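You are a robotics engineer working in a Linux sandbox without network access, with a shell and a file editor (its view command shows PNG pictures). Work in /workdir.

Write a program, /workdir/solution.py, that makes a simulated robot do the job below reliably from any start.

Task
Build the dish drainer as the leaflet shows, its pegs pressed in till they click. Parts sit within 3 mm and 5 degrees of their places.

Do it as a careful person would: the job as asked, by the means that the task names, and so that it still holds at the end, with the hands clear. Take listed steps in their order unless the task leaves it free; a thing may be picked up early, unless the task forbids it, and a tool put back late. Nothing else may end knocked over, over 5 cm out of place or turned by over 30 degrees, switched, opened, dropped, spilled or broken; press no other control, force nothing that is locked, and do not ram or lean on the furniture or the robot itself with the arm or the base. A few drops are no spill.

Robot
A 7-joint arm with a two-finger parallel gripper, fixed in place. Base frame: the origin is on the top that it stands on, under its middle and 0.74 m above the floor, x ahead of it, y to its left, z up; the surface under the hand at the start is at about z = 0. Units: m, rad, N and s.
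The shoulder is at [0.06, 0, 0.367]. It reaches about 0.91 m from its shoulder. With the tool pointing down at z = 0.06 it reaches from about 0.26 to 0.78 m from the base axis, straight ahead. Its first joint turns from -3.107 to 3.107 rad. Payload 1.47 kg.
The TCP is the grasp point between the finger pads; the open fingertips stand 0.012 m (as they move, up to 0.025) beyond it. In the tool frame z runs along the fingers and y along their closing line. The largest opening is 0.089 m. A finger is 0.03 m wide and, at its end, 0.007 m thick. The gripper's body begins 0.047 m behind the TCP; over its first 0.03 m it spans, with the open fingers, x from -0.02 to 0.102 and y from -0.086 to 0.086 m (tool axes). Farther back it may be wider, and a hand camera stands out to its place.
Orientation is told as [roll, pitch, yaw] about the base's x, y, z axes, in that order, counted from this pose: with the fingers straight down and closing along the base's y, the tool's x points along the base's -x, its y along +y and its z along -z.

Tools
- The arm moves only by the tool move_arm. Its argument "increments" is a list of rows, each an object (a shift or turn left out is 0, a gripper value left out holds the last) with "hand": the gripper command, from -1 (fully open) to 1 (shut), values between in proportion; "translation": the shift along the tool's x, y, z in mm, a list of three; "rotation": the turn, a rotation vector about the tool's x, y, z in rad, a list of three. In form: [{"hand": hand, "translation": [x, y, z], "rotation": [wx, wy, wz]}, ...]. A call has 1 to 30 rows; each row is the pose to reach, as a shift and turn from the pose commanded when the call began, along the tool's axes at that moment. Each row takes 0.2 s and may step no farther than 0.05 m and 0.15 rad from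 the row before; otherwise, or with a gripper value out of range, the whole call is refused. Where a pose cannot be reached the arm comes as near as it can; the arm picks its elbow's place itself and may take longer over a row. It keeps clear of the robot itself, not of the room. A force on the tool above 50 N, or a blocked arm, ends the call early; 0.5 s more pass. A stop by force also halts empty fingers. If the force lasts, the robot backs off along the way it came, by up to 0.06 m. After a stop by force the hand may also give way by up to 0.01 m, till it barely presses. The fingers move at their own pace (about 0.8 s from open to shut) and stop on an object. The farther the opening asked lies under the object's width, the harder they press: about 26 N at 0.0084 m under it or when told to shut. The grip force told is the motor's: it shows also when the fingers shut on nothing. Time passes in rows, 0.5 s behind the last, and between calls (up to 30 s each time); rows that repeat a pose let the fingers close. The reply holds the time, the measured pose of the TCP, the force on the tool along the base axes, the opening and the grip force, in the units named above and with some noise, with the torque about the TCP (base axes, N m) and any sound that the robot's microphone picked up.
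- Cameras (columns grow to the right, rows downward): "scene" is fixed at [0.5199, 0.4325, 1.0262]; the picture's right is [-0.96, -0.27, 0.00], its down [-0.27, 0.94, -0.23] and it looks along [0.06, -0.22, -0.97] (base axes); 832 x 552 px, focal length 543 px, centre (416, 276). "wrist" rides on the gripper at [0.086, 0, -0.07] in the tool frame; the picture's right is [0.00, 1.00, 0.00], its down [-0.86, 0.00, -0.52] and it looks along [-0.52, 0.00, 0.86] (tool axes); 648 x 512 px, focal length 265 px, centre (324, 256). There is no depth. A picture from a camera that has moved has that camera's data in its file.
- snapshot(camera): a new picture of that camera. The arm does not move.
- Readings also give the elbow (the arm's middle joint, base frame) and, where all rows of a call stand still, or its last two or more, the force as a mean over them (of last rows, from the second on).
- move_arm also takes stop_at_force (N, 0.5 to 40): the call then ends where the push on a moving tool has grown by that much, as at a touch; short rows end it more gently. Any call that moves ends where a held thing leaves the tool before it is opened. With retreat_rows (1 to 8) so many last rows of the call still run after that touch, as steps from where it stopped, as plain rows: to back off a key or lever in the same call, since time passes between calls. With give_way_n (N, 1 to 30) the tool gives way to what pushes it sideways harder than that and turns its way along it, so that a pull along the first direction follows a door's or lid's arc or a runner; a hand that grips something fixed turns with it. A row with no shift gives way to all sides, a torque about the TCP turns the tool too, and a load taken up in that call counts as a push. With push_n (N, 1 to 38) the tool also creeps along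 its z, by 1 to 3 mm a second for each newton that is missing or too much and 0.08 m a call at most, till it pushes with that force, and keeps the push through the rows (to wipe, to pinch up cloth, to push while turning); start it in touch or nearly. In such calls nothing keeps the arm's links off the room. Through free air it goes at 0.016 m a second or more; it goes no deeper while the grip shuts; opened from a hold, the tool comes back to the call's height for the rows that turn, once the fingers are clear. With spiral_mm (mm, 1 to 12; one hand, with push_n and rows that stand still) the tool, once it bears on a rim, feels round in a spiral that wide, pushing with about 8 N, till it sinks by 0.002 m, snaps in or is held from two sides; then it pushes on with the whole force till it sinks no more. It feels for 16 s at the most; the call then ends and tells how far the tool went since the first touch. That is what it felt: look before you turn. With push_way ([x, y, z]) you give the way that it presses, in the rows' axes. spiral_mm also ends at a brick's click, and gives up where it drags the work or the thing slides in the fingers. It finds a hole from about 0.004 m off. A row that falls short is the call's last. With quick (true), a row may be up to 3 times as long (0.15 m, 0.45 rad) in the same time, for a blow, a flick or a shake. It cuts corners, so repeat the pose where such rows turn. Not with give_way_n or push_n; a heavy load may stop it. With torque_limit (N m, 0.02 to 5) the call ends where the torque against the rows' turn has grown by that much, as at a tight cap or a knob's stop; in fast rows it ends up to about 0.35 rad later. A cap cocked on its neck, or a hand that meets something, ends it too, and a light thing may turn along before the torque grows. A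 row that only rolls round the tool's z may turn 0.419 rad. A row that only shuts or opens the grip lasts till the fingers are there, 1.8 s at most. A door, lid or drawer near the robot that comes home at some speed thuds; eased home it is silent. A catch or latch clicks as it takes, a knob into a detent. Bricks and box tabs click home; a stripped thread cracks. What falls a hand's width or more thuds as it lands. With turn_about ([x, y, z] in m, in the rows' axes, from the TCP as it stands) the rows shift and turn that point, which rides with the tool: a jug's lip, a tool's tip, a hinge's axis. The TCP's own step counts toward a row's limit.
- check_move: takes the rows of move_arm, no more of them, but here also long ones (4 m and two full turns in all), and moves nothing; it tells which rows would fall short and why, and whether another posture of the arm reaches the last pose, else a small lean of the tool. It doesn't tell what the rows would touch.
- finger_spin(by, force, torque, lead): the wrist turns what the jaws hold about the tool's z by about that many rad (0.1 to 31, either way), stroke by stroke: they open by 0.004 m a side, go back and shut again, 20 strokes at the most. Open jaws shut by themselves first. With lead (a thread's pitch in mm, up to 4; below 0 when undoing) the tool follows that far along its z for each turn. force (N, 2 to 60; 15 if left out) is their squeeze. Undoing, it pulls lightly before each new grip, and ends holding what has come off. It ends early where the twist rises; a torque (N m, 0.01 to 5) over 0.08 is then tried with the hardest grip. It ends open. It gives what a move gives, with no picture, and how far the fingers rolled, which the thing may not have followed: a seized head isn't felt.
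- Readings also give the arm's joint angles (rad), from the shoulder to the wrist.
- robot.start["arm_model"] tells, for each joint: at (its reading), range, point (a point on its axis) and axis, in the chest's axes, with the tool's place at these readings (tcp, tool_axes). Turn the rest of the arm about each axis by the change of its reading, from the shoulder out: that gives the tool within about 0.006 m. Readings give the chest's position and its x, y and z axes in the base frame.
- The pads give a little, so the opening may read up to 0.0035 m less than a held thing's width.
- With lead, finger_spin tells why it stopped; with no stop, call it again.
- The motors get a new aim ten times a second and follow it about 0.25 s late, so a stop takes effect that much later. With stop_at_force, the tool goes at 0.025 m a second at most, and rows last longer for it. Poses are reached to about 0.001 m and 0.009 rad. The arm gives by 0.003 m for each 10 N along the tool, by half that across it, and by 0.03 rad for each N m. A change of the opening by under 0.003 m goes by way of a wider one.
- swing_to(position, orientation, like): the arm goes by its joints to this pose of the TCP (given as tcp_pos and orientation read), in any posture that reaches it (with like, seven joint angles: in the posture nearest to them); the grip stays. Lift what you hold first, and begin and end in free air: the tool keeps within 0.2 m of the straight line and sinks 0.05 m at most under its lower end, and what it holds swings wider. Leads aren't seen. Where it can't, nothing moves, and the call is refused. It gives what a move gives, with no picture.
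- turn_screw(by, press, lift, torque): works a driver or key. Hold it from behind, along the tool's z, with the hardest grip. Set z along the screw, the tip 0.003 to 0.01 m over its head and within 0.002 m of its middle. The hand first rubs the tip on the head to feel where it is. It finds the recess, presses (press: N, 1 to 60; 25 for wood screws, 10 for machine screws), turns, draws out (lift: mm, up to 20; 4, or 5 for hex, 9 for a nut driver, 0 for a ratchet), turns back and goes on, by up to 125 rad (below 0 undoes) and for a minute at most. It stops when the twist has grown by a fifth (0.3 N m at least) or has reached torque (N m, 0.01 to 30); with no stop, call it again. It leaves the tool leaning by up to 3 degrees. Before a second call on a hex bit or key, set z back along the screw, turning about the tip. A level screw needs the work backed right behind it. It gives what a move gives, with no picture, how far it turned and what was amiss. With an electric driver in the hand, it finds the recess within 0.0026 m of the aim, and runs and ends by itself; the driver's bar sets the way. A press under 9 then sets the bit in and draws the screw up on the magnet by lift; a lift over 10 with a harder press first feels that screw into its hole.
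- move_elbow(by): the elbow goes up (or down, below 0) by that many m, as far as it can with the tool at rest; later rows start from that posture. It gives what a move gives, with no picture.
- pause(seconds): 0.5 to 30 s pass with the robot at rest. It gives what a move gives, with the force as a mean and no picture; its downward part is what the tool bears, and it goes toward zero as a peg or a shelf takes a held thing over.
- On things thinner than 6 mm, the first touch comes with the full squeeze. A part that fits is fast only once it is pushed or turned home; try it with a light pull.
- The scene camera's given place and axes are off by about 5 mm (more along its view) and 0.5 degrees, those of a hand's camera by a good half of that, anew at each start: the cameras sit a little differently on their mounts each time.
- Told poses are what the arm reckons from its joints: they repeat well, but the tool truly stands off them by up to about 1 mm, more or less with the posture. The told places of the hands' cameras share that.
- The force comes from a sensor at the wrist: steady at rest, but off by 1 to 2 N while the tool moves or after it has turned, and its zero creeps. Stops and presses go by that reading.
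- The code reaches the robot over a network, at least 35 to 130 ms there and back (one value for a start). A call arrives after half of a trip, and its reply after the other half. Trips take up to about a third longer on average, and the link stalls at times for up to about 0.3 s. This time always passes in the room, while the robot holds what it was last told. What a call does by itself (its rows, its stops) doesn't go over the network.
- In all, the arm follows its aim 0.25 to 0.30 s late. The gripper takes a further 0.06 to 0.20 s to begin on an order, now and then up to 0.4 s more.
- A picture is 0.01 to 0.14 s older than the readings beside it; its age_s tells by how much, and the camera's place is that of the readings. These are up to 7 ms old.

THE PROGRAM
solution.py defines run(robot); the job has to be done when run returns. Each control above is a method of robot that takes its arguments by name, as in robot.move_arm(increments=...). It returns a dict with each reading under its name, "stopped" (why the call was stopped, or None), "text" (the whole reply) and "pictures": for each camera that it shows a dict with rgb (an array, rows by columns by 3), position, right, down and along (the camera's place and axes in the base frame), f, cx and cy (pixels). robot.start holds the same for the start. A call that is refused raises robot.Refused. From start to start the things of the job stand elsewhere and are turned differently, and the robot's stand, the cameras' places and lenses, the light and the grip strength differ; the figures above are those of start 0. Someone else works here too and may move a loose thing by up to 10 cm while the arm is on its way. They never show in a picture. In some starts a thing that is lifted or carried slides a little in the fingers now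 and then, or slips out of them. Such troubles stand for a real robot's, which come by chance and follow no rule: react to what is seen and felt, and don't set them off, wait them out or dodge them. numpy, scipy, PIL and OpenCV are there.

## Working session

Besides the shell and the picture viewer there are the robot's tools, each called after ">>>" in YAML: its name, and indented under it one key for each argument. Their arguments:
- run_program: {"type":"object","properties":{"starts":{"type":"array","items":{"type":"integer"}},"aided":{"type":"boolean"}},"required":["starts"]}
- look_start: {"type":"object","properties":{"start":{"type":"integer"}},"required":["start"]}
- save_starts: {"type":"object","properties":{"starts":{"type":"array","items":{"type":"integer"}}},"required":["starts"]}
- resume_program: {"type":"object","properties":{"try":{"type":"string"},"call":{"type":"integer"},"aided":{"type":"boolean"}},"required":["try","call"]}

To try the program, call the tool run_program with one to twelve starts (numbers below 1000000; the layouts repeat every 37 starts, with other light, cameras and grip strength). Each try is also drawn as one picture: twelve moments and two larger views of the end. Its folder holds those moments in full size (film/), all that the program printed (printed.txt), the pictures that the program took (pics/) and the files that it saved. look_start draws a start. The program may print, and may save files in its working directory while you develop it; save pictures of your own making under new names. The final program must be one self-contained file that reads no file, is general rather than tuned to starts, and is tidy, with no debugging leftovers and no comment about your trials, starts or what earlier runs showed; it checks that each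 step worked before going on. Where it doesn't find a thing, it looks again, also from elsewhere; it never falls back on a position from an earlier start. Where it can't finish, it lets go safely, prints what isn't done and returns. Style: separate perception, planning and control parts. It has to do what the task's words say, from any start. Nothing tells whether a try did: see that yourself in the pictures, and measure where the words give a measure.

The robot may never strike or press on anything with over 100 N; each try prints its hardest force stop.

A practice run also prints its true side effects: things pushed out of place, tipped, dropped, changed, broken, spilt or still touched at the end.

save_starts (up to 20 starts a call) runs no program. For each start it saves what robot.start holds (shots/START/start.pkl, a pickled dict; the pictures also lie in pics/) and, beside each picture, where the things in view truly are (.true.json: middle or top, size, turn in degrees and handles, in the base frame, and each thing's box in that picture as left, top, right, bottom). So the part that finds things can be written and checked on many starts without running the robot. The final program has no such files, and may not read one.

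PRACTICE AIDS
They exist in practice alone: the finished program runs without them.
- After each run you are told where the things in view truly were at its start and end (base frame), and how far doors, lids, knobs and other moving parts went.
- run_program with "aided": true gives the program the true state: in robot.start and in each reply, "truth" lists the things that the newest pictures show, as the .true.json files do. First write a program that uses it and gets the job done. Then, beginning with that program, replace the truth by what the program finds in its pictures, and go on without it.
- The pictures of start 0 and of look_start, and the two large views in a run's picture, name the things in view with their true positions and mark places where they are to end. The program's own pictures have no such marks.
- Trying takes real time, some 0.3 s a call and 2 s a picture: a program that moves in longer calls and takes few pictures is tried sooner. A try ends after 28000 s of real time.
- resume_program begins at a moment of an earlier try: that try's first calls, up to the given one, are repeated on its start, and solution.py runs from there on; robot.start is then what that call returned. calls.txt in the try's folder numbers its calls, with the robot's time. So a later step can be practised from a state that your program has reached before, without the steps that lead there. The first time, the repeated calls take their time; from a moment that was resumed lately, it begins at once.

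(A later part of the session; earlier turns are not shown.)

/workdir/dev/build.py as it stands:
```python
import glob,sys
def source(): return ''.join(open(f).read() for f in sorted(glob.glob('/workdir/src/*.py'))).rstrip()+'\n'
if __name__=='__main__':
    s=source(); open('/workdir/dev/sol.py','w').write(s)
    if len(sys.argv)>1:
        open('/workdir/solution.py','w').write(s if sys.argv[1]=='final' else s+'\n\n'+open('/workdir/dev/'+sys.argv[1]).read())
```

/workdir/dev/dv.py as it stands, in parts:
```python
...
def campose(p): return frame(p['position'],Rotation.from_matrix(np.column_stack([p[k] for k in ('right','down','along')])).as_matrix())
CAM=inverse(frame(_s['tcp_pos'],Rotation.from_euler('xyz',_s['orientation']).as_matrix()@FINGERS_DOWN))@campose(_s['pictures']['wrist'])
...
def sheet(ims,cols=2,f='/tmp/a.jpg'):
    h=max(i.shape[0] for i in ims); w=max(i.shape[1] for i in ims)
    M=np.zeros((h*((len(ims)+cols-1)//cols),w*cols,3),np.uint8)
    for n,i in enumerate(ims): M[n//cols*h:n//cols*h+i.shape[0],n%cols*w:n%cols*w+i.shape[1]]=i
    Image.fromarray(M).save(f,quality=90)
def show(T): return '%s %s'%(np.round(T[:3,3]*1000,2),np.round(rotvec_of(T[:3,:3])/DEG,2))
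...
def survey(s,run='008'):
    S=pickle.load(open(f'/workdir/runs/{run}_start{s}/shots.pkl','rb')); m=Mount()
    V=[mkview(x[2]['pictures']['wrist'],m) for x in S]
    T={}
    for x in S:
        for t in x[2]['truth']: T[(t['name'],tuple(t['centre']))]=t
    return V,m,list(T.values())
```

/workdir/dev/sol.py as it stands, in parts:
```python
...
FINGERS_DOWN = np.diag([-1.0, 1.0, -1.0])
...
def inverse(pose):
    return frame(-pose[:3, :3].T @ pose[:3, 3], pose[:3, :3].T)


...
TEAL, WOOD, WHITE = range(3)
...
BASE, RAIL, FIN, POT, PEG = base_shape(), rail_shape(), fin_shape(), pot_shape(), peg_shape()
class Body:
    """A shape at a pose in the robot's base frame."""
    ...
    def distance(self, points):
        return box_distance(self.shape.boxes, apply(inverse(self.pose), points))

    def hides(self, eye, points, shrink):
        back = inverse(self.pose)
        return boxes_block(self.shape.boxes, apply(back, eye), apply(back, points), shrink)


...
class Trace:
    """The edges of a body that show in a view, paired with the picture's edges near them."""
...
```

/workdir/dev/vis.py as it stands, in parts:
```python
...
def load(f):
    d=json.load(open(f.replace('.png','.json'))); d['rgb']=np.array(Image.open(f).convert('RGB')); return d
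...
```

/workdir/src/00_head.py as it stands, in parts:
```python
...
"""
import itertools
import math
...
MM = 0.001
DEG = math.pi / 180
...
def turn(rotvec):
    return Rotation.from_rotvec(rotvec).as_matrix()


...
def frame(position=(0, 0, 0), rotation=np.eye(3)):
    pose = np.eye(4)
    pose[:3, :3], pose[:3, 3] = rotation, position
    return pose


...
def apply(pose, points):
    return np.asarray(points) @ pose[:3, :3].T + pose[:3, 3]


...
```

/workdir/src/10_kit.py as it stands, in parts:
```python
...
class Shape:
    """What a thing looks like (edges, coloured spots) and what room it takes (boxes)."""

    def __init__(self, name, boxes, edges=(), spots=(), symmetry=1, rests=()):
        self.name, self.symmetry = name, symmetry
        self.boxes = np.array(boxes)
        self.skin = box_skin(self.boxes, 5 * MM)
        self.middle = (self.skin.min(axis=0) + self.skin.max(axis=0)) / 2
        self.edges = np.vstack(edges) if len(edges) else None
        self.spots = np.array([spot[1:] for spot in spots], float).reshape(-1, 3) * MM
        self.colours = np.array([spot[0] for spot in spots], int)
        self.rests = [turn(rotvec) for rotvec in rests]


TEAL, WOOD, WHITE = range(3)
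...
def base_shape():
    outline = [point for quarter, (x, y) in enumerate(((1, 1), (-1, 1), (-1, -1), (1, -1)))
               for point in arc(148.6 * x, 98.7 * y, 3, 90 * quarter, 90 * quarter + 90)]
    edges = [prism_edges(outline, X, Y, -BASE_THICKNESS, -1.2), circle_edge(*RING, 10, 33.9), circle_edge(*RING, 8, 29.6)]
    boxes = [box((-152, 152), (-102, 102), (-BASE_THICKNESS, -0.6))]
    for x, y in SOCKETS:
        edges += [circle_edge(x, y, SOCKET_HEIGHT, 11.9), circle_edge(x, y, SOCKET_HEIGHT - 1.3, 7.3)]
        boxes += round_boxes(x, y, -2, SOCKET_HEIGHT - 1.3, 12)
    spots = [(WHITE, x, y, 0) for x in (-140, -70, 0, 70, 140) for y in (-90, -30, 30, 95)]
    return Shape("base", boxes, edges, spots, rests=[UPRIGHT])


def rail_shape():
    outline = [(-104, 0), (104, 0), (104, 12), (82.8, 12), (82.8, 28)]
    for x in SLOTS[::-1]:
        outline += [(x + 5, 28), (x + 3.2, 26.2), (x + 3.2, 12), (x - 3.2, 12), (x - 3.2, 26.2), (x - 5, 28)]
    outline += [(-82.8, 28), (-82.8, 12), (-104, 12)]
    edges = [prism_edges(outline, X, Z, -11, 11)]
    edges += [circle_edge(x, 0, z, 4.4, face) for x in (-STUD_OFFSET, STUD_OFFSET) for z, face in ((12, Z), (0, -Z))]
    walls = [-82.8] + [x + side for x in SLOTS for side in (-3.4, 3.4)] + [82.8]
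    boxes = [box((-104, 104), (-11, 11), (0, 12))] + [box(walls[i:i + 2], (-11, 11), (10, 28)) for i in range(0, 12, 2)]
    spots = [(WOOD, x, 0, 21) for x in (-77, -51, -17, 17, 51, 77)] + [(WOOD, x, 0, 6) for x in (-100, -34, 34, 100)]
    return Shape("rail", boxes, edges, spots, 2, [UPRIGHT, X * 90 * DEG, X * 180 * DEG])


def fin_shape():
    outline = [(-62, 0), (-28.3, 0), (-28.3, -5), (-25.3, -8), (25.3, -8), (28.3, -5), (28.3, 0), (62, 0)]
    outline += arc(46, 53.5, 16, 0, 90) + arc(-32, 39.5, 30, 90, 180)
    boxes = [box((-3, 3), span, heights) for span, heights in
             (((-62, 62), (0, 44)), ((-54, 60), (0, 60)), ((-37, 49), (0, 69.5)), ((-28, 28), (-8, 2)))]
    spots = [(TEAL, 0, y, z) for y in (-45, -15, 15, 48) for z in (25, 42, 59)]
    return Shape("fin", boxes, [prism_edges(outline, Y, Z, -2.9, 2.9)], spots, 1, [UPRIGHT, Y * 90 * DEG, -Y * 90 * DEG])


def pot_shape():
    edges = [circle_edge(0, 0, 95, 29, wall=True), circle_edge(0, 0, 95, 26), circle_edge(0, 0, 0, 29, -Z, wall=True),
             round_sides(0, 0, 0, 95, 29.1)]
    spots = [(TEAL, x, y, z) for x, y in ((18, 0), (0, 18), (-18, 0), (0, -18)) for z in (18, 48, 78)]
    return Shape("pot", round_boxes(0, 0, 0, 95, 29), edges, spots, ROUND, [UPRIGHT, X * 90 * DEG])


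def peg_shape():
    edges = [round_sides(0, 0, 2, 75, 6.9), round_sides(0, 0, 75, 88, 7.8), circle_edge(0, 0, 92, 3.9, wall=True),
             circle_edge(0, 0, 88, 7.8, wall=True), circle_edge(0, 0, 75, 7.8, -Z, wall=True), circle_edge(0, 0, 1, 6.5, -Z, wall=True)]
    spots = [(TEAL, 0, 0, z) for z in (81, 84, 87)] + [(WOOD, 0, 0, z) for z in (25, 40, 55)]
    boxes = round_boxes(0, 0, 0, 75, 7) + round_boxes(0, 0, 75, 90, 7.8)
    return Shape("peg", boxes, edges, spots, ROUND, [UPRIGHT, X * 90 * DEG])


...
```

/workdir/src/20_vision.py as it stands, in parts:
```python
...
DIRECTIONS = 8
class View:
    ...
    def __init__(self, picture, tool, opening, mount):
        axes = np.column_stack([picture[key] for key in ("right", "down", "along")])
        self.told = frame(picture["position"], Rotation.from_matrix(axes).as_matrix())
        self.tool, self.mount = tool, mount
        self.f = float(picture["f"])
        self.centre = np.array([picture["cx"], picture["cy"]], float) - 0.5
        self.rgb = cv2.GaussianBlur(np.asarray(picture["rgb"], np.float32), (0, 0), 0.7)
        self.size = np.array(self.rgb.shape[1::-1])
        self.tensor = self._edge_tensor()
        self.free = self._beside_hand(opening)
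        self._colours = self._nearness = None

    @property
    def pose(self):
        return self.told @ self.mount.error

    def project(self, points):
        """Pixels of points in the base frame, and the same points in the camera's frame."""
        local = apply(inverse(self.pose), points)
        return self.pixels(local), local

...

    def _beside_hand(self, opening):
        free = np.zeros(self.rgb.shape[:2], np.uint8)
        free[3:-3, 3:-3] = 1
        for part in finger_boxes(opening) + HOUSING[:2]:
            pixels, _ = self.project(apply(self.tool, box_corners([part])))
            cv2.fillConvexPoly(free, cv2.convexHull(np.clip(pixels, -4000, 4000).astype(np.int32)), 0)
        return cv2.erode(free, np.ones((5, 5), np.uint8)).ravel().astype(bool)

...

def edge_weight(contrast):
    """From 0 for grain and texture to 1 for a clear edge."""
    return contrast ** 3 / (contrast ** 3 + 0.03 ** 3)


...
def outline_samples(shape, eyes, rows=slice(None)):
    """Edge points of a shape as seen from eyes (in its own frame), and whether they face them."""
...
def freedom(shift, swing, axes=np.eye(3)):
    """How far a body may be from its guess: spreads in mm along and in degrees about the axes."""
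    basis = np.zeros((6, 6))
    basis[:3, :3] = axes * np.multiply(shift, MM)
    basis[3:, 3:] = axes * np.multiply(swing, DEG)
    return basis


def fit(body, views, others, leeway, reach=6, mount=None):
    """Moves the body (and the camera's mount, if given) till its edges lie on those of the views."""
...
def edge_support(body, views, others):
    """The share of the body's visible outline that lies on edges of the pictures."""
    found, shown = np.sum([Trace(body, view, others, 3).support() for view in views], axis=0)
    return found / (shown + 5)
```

```bash
cd /workdir/src; python3 - <<'E'
s=open('20_vision.py').read()
s=s.replace('''        self._colours = self._nearness = None
''','''        self.colours = self._colour_maps()
''')
s=s.replace('''    def _beside_hand(self, opening):''','''    def _colour_maps(self):
        """How teal, wooden and white each pixel looks, from 0 to 1."""
        red, green, blue = self.rgb.reshape(-1, 3).T
        teal = ramp((green - red) / (green + red + 20), 0.10, 0.20)
        wood = ramp((red - blue) / (red + blue + 20), 0.12, 0.22) * ramp(red - green, 0, 5)
        white = ramp(green / np.percentile(green, 97), 0.55, 0.75) * (1 - np.maximum(teal, wood))
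        return np.array([teal, wood, white])

    @functools.cached_property
    def nearness(self):
        """For each of several directions, how near each pixel is to an edge that runs that way."""
        maps = []
        for angle in np.arange(DIRECTIONS) * 2 * math.pi / DIRECTIONS:
            across = -self.tensor[..., 0] * math.cos(angle) - self.tensor[..., 1] * math.sin(angle)
            aligned = ramp(across / (np.hypot(self.tensor[..., 0], self.tensor[..., 1]) + 1e-6), 0.6, 0.9)
            strength = edge_weight(np.sqrt(np.maximum(across, 0)) / self.tensor[..., 2]) * aligned
            maps.append(cv2.GaussianBlur(cv2.dilate(strength, np.ones((3, 3), np.uint8)), (0, 0), 1.5).ravel())
        return np.array(maps, np.float32)

    def _beside_hand(self, opening):''')
s=s.replace('''def edge_weight(contrast):''','''def ramp(values, low, high):
    return np.clip((values - low) / (high - low), 0, 1)


def edge_weight(contrast):''')
open('20_vision.py','w').write(s)
s=open('00_head.py').read().replace('import itertools','import functools\nimport itertools'); open('00_head.py','w').write(s)
E
cat > 25_search.py <<'E'
def colour_support(body, views, others):
    """The share of the body's visible spots that have the colour they should."""
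    spots, found, shown = apply(body.pose, body.shape.spots), 0, 0
    for view in views:
        cells = view.cells(view.project(spots)[0])
        shows = view.free[cells]
        for other in others:
            shows = shows & ~other.hides(view.pose[:3, 3], spots, 0)
        found, shown = found + view.colours[body.shape.colours, cells] @ shows, shown + shows.sum()
    return (found + 0.7) / (shown + 1)


def likeness(body, views, others):
    return edge_support(body, views, others) * colour_support(body, views, others)


class Guesses:
    """Many poses of one shape, scored together against pictures."""

    def __init__(self, shape, middles, rotations):
        self.shape, self.middles, self.rotations = shape, middles, rotations

    def take(self, index):
        return Guesses(self.shape, self.middles[index], self.rotations[index])

    def best(self, scores, count):
        return self.take(np.argsort(-scores)[:count])

    def body(self, i):
        return Body(self.shape, frame(self.middles[i] - self.rotations[i] @ self.shape.middle, self.rotations[i]))

    def _seen_from(self, view, points):
        """Batches of the guesses that lie in a view: indices, rotations and origins in its frame."""
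        pixels, middles = view.project(self.middles)
        inside = (np.abs(pixels - view.centre) < view.size * 0.56).all(axis=1) & (middles[:, 2] < 0.55)
        batch = 200000 // points
        inside = np.flatnonzero(inside)
        for index in (inside[i:i + batch] for i in range(0, len(inside), batch)):
            rotations = view.pose[:3, :3].T @ self.rotations[index]
            yield index, rotations.transpose(0, 2, 1), middles[index] - rotations @ self.shape.middle

    def colour_scores(self, views):
        found, shown = np.zeros((2, len(self.middles)))
        for view in views:
            for index, back, origins in self._seen_from(view, len(self.shape.spots)):
                cells = view.cells(view.pixels(self.shape.spots @ back + origins[:, None]))
                found[index] += (view.colours[self.shape.colours, cells] * view.free[cells]).sum(axis=1)
                shown[index] += view.free[cells].sum(axis=1)
        return found / (shown + 0.1 * len(self.shape.spots))

    def edge_scores(self, views, samples):
        rows = np.linspace(0, len(self.shape.edges) - 1, min(samples, len(self.shape.edges))).astype(int)
        found, shown = np.zeros((2, len(self.middles)))
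        for view in views:
            for index, back, origins in self._seen_from(view, len(rows)):
                points, along, facing = outline_samples(self.shape, -(back @ origins[..., None])[..., 0], rows)
                local, along = points @ back + origins[:, None], along @ back
                run = along[..., :2] * local[..., 2:] - local[..., :2] * along[..., 2:]
                way = np.rint(np.arctan2(run[..., 1], run[..., 0]) * DIRECTIONS / math.pi).astype(int) % DIRECTIONS
                cells = view.cells(view.pixels(local))
                shows = facing & view.free[cells]
                found[index] += (view.nearness[way, cells] * shows).sum(axis=1)
                shown[index] += shows.sum(axis=1)
        return found / (shown + 0.25 * len(rows))

    def scores(self, views, samples):
        return self.colour_scores(views) * self.edge_scores(views, samples)

    def leaders(self, scores, count):
        """The best guesses that differ clearly from each other."""
        chosen, left = [], np.argsort(-scores)
        spots = self.middles[:, None] + (self.shape.spots - self.shape.middle) @ self.rotations.transpose(0, 2, 1)
        while len(left) and len(chosen) < count:
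            chosen.append(left[0])
            apart = np.linalg.norm(spots[left, :, None] - spots[left[0]], axis=3).min(axis=2).max(axis=1)
            left = left[apart > 12 * MM]
        return self.take(chosen)

    def polished(self, views, random, rounds=(1.0, 0.7, 0.4), tries=60):
        """Each guess moved to the best of many small random changes, several times over."""
        now = self
        for scale in rounds:
            many = now.take(np.repeat(np.arange(len(now.middles)), tries))
            changes = random.normal(size=(len(many.middles), 6)) * scale
            changes[::tries] = 0
            many = Guesses(self.shape, many.middles + changes[:, :3] * 2.5 * MM, turn(changes[:, 3:] * 4 * DEG) @ many.rotations)
            now = many.take(many.scores(views, 60).reshape(-1, tries).argmax(axis=1) + np.arange(len(now.middles)) * tries)
        return now


def coloured_places(points, colour, views, known):
    """The points that have a colour in the pictures and that no known body accounts for."""
    for body in known:
        near = np.flatnonzero(np.linalg.norm(points - body.middle, axis=1) < 0.2)
        points = np.delete(points, near[body.distance(points[near]) < 1.5 * MM], axis=0)
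    right, wrong = np.zeros((2, len(points)))
    for view in views:
        cells = view.cells(view.project(points)[0])
        right += view.colours[colour, cells] * view.free[cells]
        wrong += (1 - view.colours[colour, cells]) * view.free[cells]
    keep = np.flatnonzero((right > 0.7) & (right > 0.4 * wrong))
    points, right, wrong = points[keep], *np.zeros((2, len(keep)))
    for view in views:
        cells = view.cells(view.project(points)[0])
        shows = view.free[cells]
        for body in known:
            index = np.flatnonzero(shows)
            shows[index] = ~body.hides(view.pose[:3, 3], points[index], 0)
        right += view.colours[colour, cells] * shows
        wrong += (1 - view.colours[colour, cells]) * shows
    return points[(right > 0.7) & (right > 2.5 * wrong)]


def near_edges(points, views):
    """The points that show near clear edges, as those inside a thing do and those of a bare top don't."""
    near, shown = np.zeros((2, len(points)))
    for view in views:
        busy = cv2.dilate(view.nearness.max(axis=0).reshape(view.size[::-1]), np.ones((15, 15), np.uint8)).ravel()
        cells = view.cells(view.project(points)[0])
        near, shown = near + busy[cells] * view.free[cells], shown + view.free[cells]
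    return points[near > 0.65 * shown]


def work_area(spacing):
    """A level grid over all that lies within the arm's reach."""
    grid = np.mgrid[0.1:0.97:spacing, -0.6:0.6:spacing, 0:1].reshape(3, -1).T
    return grid[np.linalg.norm(grid, axis=1) < 0.97]


def resting_guesses(shape, rest, level, views, known):
    """Poses of a shape that lies on a level in one of its steady ways."""
    height = level - ((shape.skin - shape.middle) @ rest[2]).min()
    places = work_area(10 * MM if shape is BASE else 4 * MM) + height * Z
    places = coloured_places(places, shape.colours[-1], views, known)
    if shape.colours[-1] == WOOD:
        places = near_edges(places, views)
    span = 360 if shape.symmetry == 1 or rest[2, 2] ** 2 < 0.5 else 180 if shape.symmetry == 2 else 1
    rotations = turn(np.outer(np.arange(0, span, 5) * DEG, Z)) @ rest
    return Guesses(shape, np.repeat(places, len(rotations), axis=0), np.tile(rotations, (len(places), 1, 1)))


def shortlist(guesses, views, count):
    """Narrows many guesses down to a few, with ever more thorough scores."""
    colour = guesses.colour_scores(views)
    guesses = guesses.best(colour, min(40000, (colour > 0.55).sum()))
    guesses = guesses.best(guesses.scores(views, 24), 5000)
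    scores = guesses.scores(views, 100)
    return guesses.leaders(scores, count)


E
cat > /tmp/t4.py <<'E'
from dv import *
for s in (2,7,15,20,24,27,28,43):
    V,m,T=survey(s); t=time.time()
    g=resting_guesses(BASE,np.eye(3),0.008,V[:1],[]); n=len(g.middles)
    g=shortlist(g,V[:1],5); out=[]
    for i in range(len(g.middles)):
        b=g.body(i); fit(b,V[:1],[],freedom((10,10,5),(0,0,5)),12); out.append((round(likeness(b,V[:1],[]),2),b))
    out.sort(key=lambda x:-x[0]); b=out[0][1]
    print(s,n,[o[0] for o in out],show(b.pose),round(time.time()-t,1))
    fit(b,V,[],freedom((5,5,5),(0,0,2)),8,m); print('   ',show(b.pose),show(m.error),round(likeness(b,V,[]),2),round(time.time()-t,1))
E
/workdir/dev/py /tmp/t4.py
```

```text
2 138456 [np.float64(0.8), np.float64(0.67), np.float64(0.67), np.float64(0.59), np.float64(0.29)] [528.81 -18.8   17.84] [ 0.    0.   -0.07] 1.0
    [529.29 -20.04  17.66] [ 0.    0.   -0.01] [0.72 0.63 0.5 ] [ 0.18  0.06 -0.04] 0.77 1.1
7 119808 [np.float64(0.72), np.float64(0.72), np.float64(0.54), np.float64(0.54), np.float64(0.54)] [531.93  28.99  21.53] [0.   0.   0.01] 0.8
    [530.21  29.93  23.04] [ 0.    0.   -0.04] [-1.74 -0.77 -0.63] [-0.4   0.1   0.09] 0.72 0.9
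15 48600 [np.float64(0.72), np.float64(0.72), np.float64(0.72), np.float64(0.72), np.float64(0.72)] [532.89  77.78  27.68] [ 0.    0.   -0.12] 0.7
    [529.88  80.17  28.43] [ 0.    0.   -0.01] [-1.46  3.19  1.1 ] [ 0.05 -0.1  -0.15] 0.71 0.8
20 99072 [np.float64(0.74), np.float64(0.74), np.float64(0.62), np.float64(0.62), np.float64(0.24)] [529.06  33.85  17.91] [ 0.    0.   -0.29] 0.8
    [528.55  29.96  17.98] [ 0.    0.   -0.04] [2.41 1.48 0.33] [ 0.14  0.21 -0.18] 0.72 0.9
24 136080 [np.float64(0.72), np.float64(0.62), np.float64(0.62), np.float64(0.62), np.float64(0.33)] [530.2  -15.04  21.01] [0.   0.   0.59] 0.8
    [529.48 -20.3   21.05] [ 0.    0.   -0.02] [5.38 1.58 0.78] [ 0.24 -0.19  0.59] 0.71 1.0
27 103752 [np.float64(0.75), np.float64(0.74), np.float64(0.64), np.float64(0.6), np.float64(0.37)] [530.2   78.92  19.51] [ 0.    0.   -0.03] 0.8
    [530.02  79.17  20.59] [ 0.    0.   -0.09] [1.13 0.73 0.61] [ 0.05 -0.21 -0.06] 0.74 0.9
28 99648 [np.float64(0.73), np.float64(0.73), np.float64(0.73), np.float64(0.35), np.float64(0.23)] [528.83  78.57  23.72] [0.   0.   0.33] 0.8
    [529.91  80.5   22.99] [0.   0.   0.01] [-1.22  1.08  0.29] [ 0.35 -0.18  0.33] 0.75 0.9
43 83232 [np.float64(0.76), np.float64(0.76), np.float64(0.76), np.float64(0.76), np.float64(0.6)] [531.89  79.2   22.17] [0.   0.   0.34] 0.8
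    [530.29  80.47  25.25] [0.   0.   0.09] [-0.78  2.17 -0.63] [-0.14 -0.08  0.28] 0.7 0.9
```

```bash
cat > /tmp/t5.py <<'E'
from dv import *
from scipy.optimize import least_squares
for s in (2,7,15,20,24,27,28,43):
    V,m,T=survey(s)
    c=[t for t in T if t['name']=='drainer base'][0]['centre']
    b=Body(BASE,frame((c[0],c[1],0.023)))
    fit(b,V,[],freedom((5,5,5),(0,0,2)),10,m)
    tr=[Trace(b,v,[],3) for v in V]
    data=[]
    for t in tr:
        k=(t.weights*np.exp(-0.5*(t.offsets/1.5)**2)); j=k.argmax(1); ok=k.max(1)>0.3
        data.append((t.view,t.points[ok],(t.pixels+t.normals*t.offsets[np.arange(len(j)),j][:,None])[ok],t.normals[ok]))
    def res(p,mode):
        P=frame((c[0],c[1],0.023)+p[:3]*MM,turn(Z*p[3]*DEG)); E=frame(p[4:7]*MM,turn(p[7:10]*DEG)); r=[]
        for v,X_,u,n in data:
            L=apply(inverse(v.told@E)@P,X_); q=L[:,:2]/L[:,2:]
            q=q*(1+mode[0]*p[10]/100+mode[1]*p[11]/100*(q**2).sum(1,keepdims=True))
            r.append(((q*v.f+v.centre-u)*n).sum(1))
        return np.concatenate(r+[p*0.01])
    print(s,V[0].f,V[0].centre,show(inverse(CAM)@inverse(frame(*(lambda S:(S['tcp_pos'],Rotation.from_euler('xyz',S['orientation']).as_matrix()@FINGERS_DOWN))(pickle.load(open(f'/workdir/shots/{s%37}/start.pkl','rb')))))@campose(pickle.load(open(f'/workdir/shots/{s%37}/start.pkl','rb'))['pictures']['wrist'])))
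    for mode in ((0,0),(1,0),(1,1)):
        r=least_squares(res,np.zeros(12),args=(mode,),loss='soft_l1',f_scale=0.4)
        print('   ',np.round(r.x,2),round(np.median(np.abs(r.fun)),3))
E
/workdir/dev/py /tmp/t5.py
```

```text
2 265.3 [323.5 255.5] [0.2  0.31 0.07] [0.   0.02 0.1 ]
    [ -0.7   -0.04 -13.13   0.     0.69  -3.46   7.14   0.17   0.07  -0.05   0.     0.  ] 0.174
    [ -0.69  -0.04 -14.04   0.     0.69  -3.92   8.01   0.17   0.07  -0.05  -0.04   0.  ] 0.174
    [ -0.69  -0.04 -16.8    0.     0.66  -5.33  10.31   0.17   0.07  -0.05  -0.04   0.04] 0.173
7 265.3 [323.5 255.5] [0.1  0.6  0.36] [-0.15 -0.02  0.04]
    [  0.14  -0.05  31.98  -0.03  -1.74  15.69 -27.99  -0.4    0.1    0.08   0.     0.  ] 0.234
    [  0.13  -0.05  32.34  -0.04  -1.74  15.85 -28.62  -0.41   0.1    0.09   0.14   0.  ] 0.233
    [  0.14  -0.04  26.77  -0.03  -1.8   13.01 -24.01  -0.4    0.11   0.08   0.15   0.08] 0.227
15 265.3 [323.5 255.5] [0.2  0.6  0.36] [-0.02 -0.06  0.1 ]
    [  -0.28    0.2   127.26   -0.02   -1.05   66.11 -103.27    0.03   -0.12   -0.15    0.      0.  ] 0.203
    [  -0.29    0.2   129.08   -0.02   -1.04   67.03 -105.03    0.03   -0.12   -0.15    0.09    0.  ] 0.199
    [ -0.28   0.2  119.42  -0.01  -1.17  62.11 -96.96   0.04  -0.1   -0.15   0.11   0.12] 0.196
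20 265.3 [323.5 255.5] [ 0.03 -0.02 -0.04] [-0.02  0.07 -0.05]
    [ -1.43  -0.05  18.35  -0.04   2.33  13.43 -19.69   0.11   0.23  -0.18   0.     0.  ] 0.2
    [ -1.43  -0.05  18.03  -0.04   2.33  13.27 -19.4    0.11   0.23  -0.18  -0.01   0.  ] 0.2
    [ -1.44  -0.04  16.41  -0.04   2.28  12.46 -18.09   0.12   0.24  -0.18   0.     0.04] 0.203
24 265.3 [323.5 255.5] [-0.    0.31  0.07] [0.01 0.   0.04]
    [-0.51 -0.31 -4.67 -0.02  5.38  0.21  3.11  0.25 -0.18  0.58  0.    0.  ] 0.264
    [-0.48 -0.3  -9.88 -0.01  5.43 -2.42  8.52  0.28 -0.2   0.58 -0.41  0.  ] 0.256
    [ -0.48  -0.3  -10.33  -0.01   5.41  -2.64   8.84   0.28  -0.19   0.58  -0.4    0.03] 0.256
27 265.3 [323.5 255.5] [0.46 0.45 0.03] [-0.15 -0.01  0.24]
    [  0.    -0.87  15.78  -0.09   1.11  10.11 -15.     0.04  -0.2   -0.07   0.     0.  ] 0.212
    [  0.02  -0.88  22.04  -0.09   1.08  13.44 -19.59   0.06  -0.19  -0.07  -0.33   0.  ] 0.204
    [  0.02  -0.86  22.89  -0.08   1.04  13.97 -20.64   0.08  -0.19  -0.07  -0.28   0.15] 0.198
28 265.3 [323.5 255.5] [-0.2   0.45  0.04] [-0.07  0.11  0.09]
    [ -0.11   0.46  16.31   0.01  -1.23   9.48 -13.68   0.34  -0.17   0.33   0.     0.  ] 0.192
    [ -0.16   0.42  29.13   0.01  -1.21  16.05 -25.34   0.31  -0.18   0.33   0.29   0.  ] 0.193
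    [ -0.15   0.44  24.45   0.01  -1.25  13.66 -21.41   0.32  -0.17   0.33   0.29   0.06] 0.189
43 265.3 [323.5 255.5] [-0.2   0.57  0.22] [-0.14  0.05  0.08]
    [  0.02   0.45  99.74   0.05  -0.57  52.47 -84.19  -0.2   -0.11   0.28   0.     0.  ] 0.306
    [  0.03   0.45  98.6    0.05  -0.58  51.89 -82.91  -0.2   -0.11   0.28  -0.13   0.  ] 0.306
    [  0.03   0.46  97.69   0.05  -0.65  51.5  -82.41  -0.18  -0.09   0.28  -0.09   0.14] 0.306
```

```bash
cat > /tmp/t6.py <<'E'
from dv import *
NM={'rail':'slotted rail','fin':'plate fin','pot':'cutlery pot','peg':'cup peg'}
for s in map(int,sys.argv[1:]):
    V,m,T=survey(s)
    c=[t for t in T if t['name']=='drainer base'][0]['centre']
    b=Body(BASE,frame((c[0],c[1],0.023)))
    fit(b,V,[],freedom((5,5,.1),(0,0,2)),14,m); fit(b,V,[],freedom((5,5,.1),(0,0,2)),3,m)
    known=[b]; rnd=np.random.default_rng(0)
    for shape,n in ((PEG,5),(POT,1),(FIN,5),(RAIL,2)):
        t=time.time(); tr=np.array([x['centre'] for x in T if x['name']==NM[shape.name]])
        out=[]; N=[]
        for rest in shape.rests[:2 if shape is RAIL else 1]:
          for lv in (0.008,0):
            g=resting_guesses(shape,rest,lv,V,known); N.append(len(g.middles))
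            if not len(g.middles): continue
            g=shortlist(g,V,n+3)
            if not len(g.middles): continue
            g=g.polished(V,rnd)
            for i in range(len(g.middles)):
                x=g.body(i); fit(x,V,known,freedom(4,6),5); out.append((round(float(likeness(x,V,known)),2),x))
        out.sort(key=lambda x:-x[0]); acc=[]; txt=[]
        for sc,x in out:
            if any((o.distance(apply(x.pose,x.shape.spots))<1*MM).mean()>0.2 for o in acc): continue
            e=np.linalg.norm(tr-x.middle,axis=1).min()*1000
            acc.append(x); txt.append('%.2f(%.1f%s)'%(sc,e,'' if shape is not FIN else ',%d'%(x.pose[0,0]>0)))
        known+=acc[:n]
        print(s,shape.name,N,'%.1fs'%(time.time()-t),' '.join(txt[:n]),'|',' '.join(txt[n:n+3]))
E
/workdir/dev/py /tmp/t6.py 2 7 15 20 > /tmp/o1 & /workdir/dev/py /tmp/t6.py 24 27 28 43 > /tmp/o2; wait; cat /tmp/o1 /tmp/o2
```

```text
2 peg [6733, 7261] 1.8s 0.78(0.7) 0.76(0.7) 0.72(0.8) 0.71(0.6) 0.65(0.8) | 0.45(533.5) 0.43(524.4) 0.28(379.5)
2 pot [1865, 1966] 1.0s 0.76(0.9) | 
2 fin [111168, 115848] 2.9s 0.78(0.5,1) 0.63(0.3,1) 0.63(1.3,1) 0.56(1.9,1) 0.55(19.2,1) | 0.52(1.0,1)
2 rail [323208, 335232, 658224, 676224] 12.3s 0.82(0.8) 0.76(0.3) | 
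7 peg [4980, 5494] 1.7s 0.72(0.7) 0.71(1.2) 0.70(1.1) 0.67(1.2) 0.63(1.1) | 0.22(306.7)
7 pot [2024, 2185] 1.0s 0.68(1.4) | 
7 fin [114768, 118512] 2.8s 0.73(0.4,1) 0.60(0.5,1) 0.59(19.9,1) 0.57(0.5,1) 0.53(4.5,1) | 0.47(0.6,1)
7 rail [266976, 278064, 540072, 567360] 12.8s 0.72(0.2) 0.67(0.2) | 
15 peg [5196, 5669] 1.7s 0.72(0.9) 0.71(0.5) 0.69(0.9) 0.65(0.8) 0.60(0.4) | 0.20(450.6) 0.19(443.4)
15 pot [1878, 1948] 0.9s 0.70(0.3) | 
15 fin [115128, 119592] 2.7s 0.71(0.4,1) 0.61(4.0,1) 0.55(0.2,1) 0.54(3.5,1) 0.51(17.2,1) | 0.49(0.5,1)
15 rail [240804, 253044, 483408, 518688] 12.0s 0.68(0.3) 0.67(0.4) | 
20 peg [5901, 6529] 1.7s 0.75(0.9) 0.71(1.1) 0.69(1.1) 0.66(1.1) 0.65(1.2) | 0.34(527.1) 0.17(399.3)
20 pot [1688, 1787] 1.0s 0.64(1.5) | 
20 fin [110376, 116136] 3.0s 0.75(1.3,1) 0.64(2.3,1) 0.61(1.3,1) 0.60(9.3,1) 0.51(1.8,1) | 0.50(11.2,1)
20 rail [298080, 308592, 597528, 624096] 14.1s 0.73(1.5) | 
24 peg [5027, 5603] 1.8s 0.69(0.5) 0.67(0.3) 0.65(0.7) 0.64(0.8) 0.60(0.8) | 0.33(488.3) 0.22(427.8) 0.16(443.0)
24 pot [1863, 2017] 0.9s 0.65(2.8) | 
24 fin [113616, 119592] 3.1s 0.68(0.6,1) 0.62(1.7,1) 0.59(0.7,1) 0.53(5.9,1) 0.48(1.0,1) | 0.44(21.8,0) 0.36(7.8,1)
24 rail [258552, 275400, 538200, 559008] 12.8s 0.73(0.7) 0.71(0.7) | 
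27 peg [8843, 9663] 1.9s 0.80(1.0) 0.78(1.5) 0.75(1.2) 0.70(0.8) 0.67(0.9) | 0.39(530.2) 0.27(415.3) 0.23(408.7)
27 pot [2000, 2059] 1.0s 0.74(0.7) | 
27 fin [125136, 127296] 3.0s 0.79(1.2,1) 0.64(2.2,1) 0.63(26.0,1) 0.61(1.4,1) 0.54(8.7,1) | 0.51(1.5,1) 0.48(20.3,0)
27 rail [418716, 431424, 850608, 878256] 15.3s 0.82(0.5) 0.81(0.4) | 
28 peg [7268, 7772] 1.9s 0.71(0.7) 0.67(0.4) 0.66(0.5) 0.64(0.4) 0.62(0.7) | 0.33(527.2) 0.24(412.9) 0.21(404.8)
28 pot [1700, 1766] 1.0s 0.79(0.4) | 
28 fin [107928, 113040] 2.8s 0.75(0.6,1) 0.64(1.8,1) 0.59(0.5,1) 0.55(5.1,1) 0.53(15.7,1) | 0.51(0.9,1)
28 rail [345024, 354348, 697968, 721728] 14.5s 0.80(0.6) 0.76(0.5) | 
43 peg [4974, 5372] 1.6s 0.75(2.3) 0.75(2.7) 0.68(1.6) 0.67(2.0) 0.62(1.9) | 0.25(431.4)
43 pot [1869, 1953] 1.0s 0.73(2.0) | 
43 fin [116856, 121320] 2.8s 0.73(1.4,1) 0.63(3.4,1) 0.56(1.3,1) 0.56(19.2,1) 0.55(3.9,1) | 0.46(0.6,1) 0.45(17.8,0)
43 rail [244476, 258012, 498744, 524160] 12.8s 0.72(0.6) 0.71(0.8) | 
```

```bash
cd /workdir/src; python3 - <<'E'
s=open('10_kit.py').read()
s=s.replace('''    """What a thing looks like (edges, coloured spots) and what room it takes (boxes)."""
''','''    """What a thing looks like (edges, coloured spots) and what room it takes (boxes).

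    The first spot is the one that searches go by; rests are the ways in which it can lie.
    """
''')
s=s.replace('spots = [(WHITE, x, y, 0) for x in (-140, -70, 0, 70, 140) for y in (-90, -30, 30, 95)]','spots = [(WHITE, x, y, 0) for x in (0, -70, 70, -140, 140) for y in (0, -45, 45, -93, 95)]')
s=s.replace('spots = [(WOOD, x, 0, 21) for x in (-77, -51, -17, 17, 51, 77)] + [(WOOD, x, 0, 6) for x in (-100, -34, 34, 100)]','spots = [(WOOD, x, 0, 7) for x in (0, -51, 51, -100, 100)] + [(WOOD, x, 0, 21) for x in (-77, -51, -17, 17, 51, 77)]')
s=s.replace('spots = [(TEAL, 0, y, z) for y in (-45, -15, 15, 48) for z in (25, 42, 59)]','spots = [(TEAL, 0, y, z) for y in (0, -23, 25, -46, 51) for z in (42, 22, 60)]')
s=s.replace('for x, y in ((18, 0), (0, 18), (-18, 0), (0, -18)) for z in (18, 48, 78)]','for x, y in ((0, 0), (22, 0), (0, 22), (-22, 0), (0, -22)) for z in (48, 15, 82)]')
s=s.replace('for z in (81, 84, 87)]','for z in (84, 81, 87)]')
open('10_kit.py','w').write(s)
s=open('25_search.py').read()
s=s.replace('self.shape.middle','self.shape.spots[0]').replace('middles','places').replace('(shape.skin - shape.middle)','(shape.skin - shape.spots[0])').replace('shape.colours[-1]','shape.colours[0]')
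s=s.replace('''busy = cv2.dilate(view.nearness.max(axis=0).reshape(view.size[::-1]), np.ones((15, 15), np.uint8)).ravel()''','''contrast = np.sqrt(np.hypot(view.tensor[..., 0], view.tensor[..., 1])) / view.tensor[..., 2]
        busy = cv2.dilate(ramp(contrast, 0.05, 0.09), np.ones((17, 17), np.uint8)).ravel()''')
s=s.replace("near > 0.65 * shown","near > 0.75 * shown")
open('25_search.py','w').write(s)
E
cat > /tmp/t7.py <<'E'
from dv import *
ims=[]
for s in (2,20,24):
    V,m,T=survey(s)
    c=[t for t in T if t['name']=='drainer base'][0]['centre']
    b=Body(BASE,frame((c[0],c[1],0.023)))
    fit(b,V,[],freedom((5,5,.1),(0,0,2)),14,m); fit(b,V,[],freedom((5,5,.1),(0,0,2)),3,m)
    P=coloured_places(work_area(0.004)+0.011*Z,WOOD,V,[b]); Q=near_edges(P,V); print(len(P),len(Q))
    im=np.zeros((600,500,3),np.uint8)
    for A,col in ((P,(90,90,90)),(Q,(255,200,0))):
        for p in A: cv2.circle(im,(int(p[0]*500),int((0.6-p[1])*500)),1,col,-1)
    ims.append(im)
sheet(ims,3)
E
/workdir/dev/py /tmp/t7.py
```

```text
9116 4438
10654 3704
13112 4571
```

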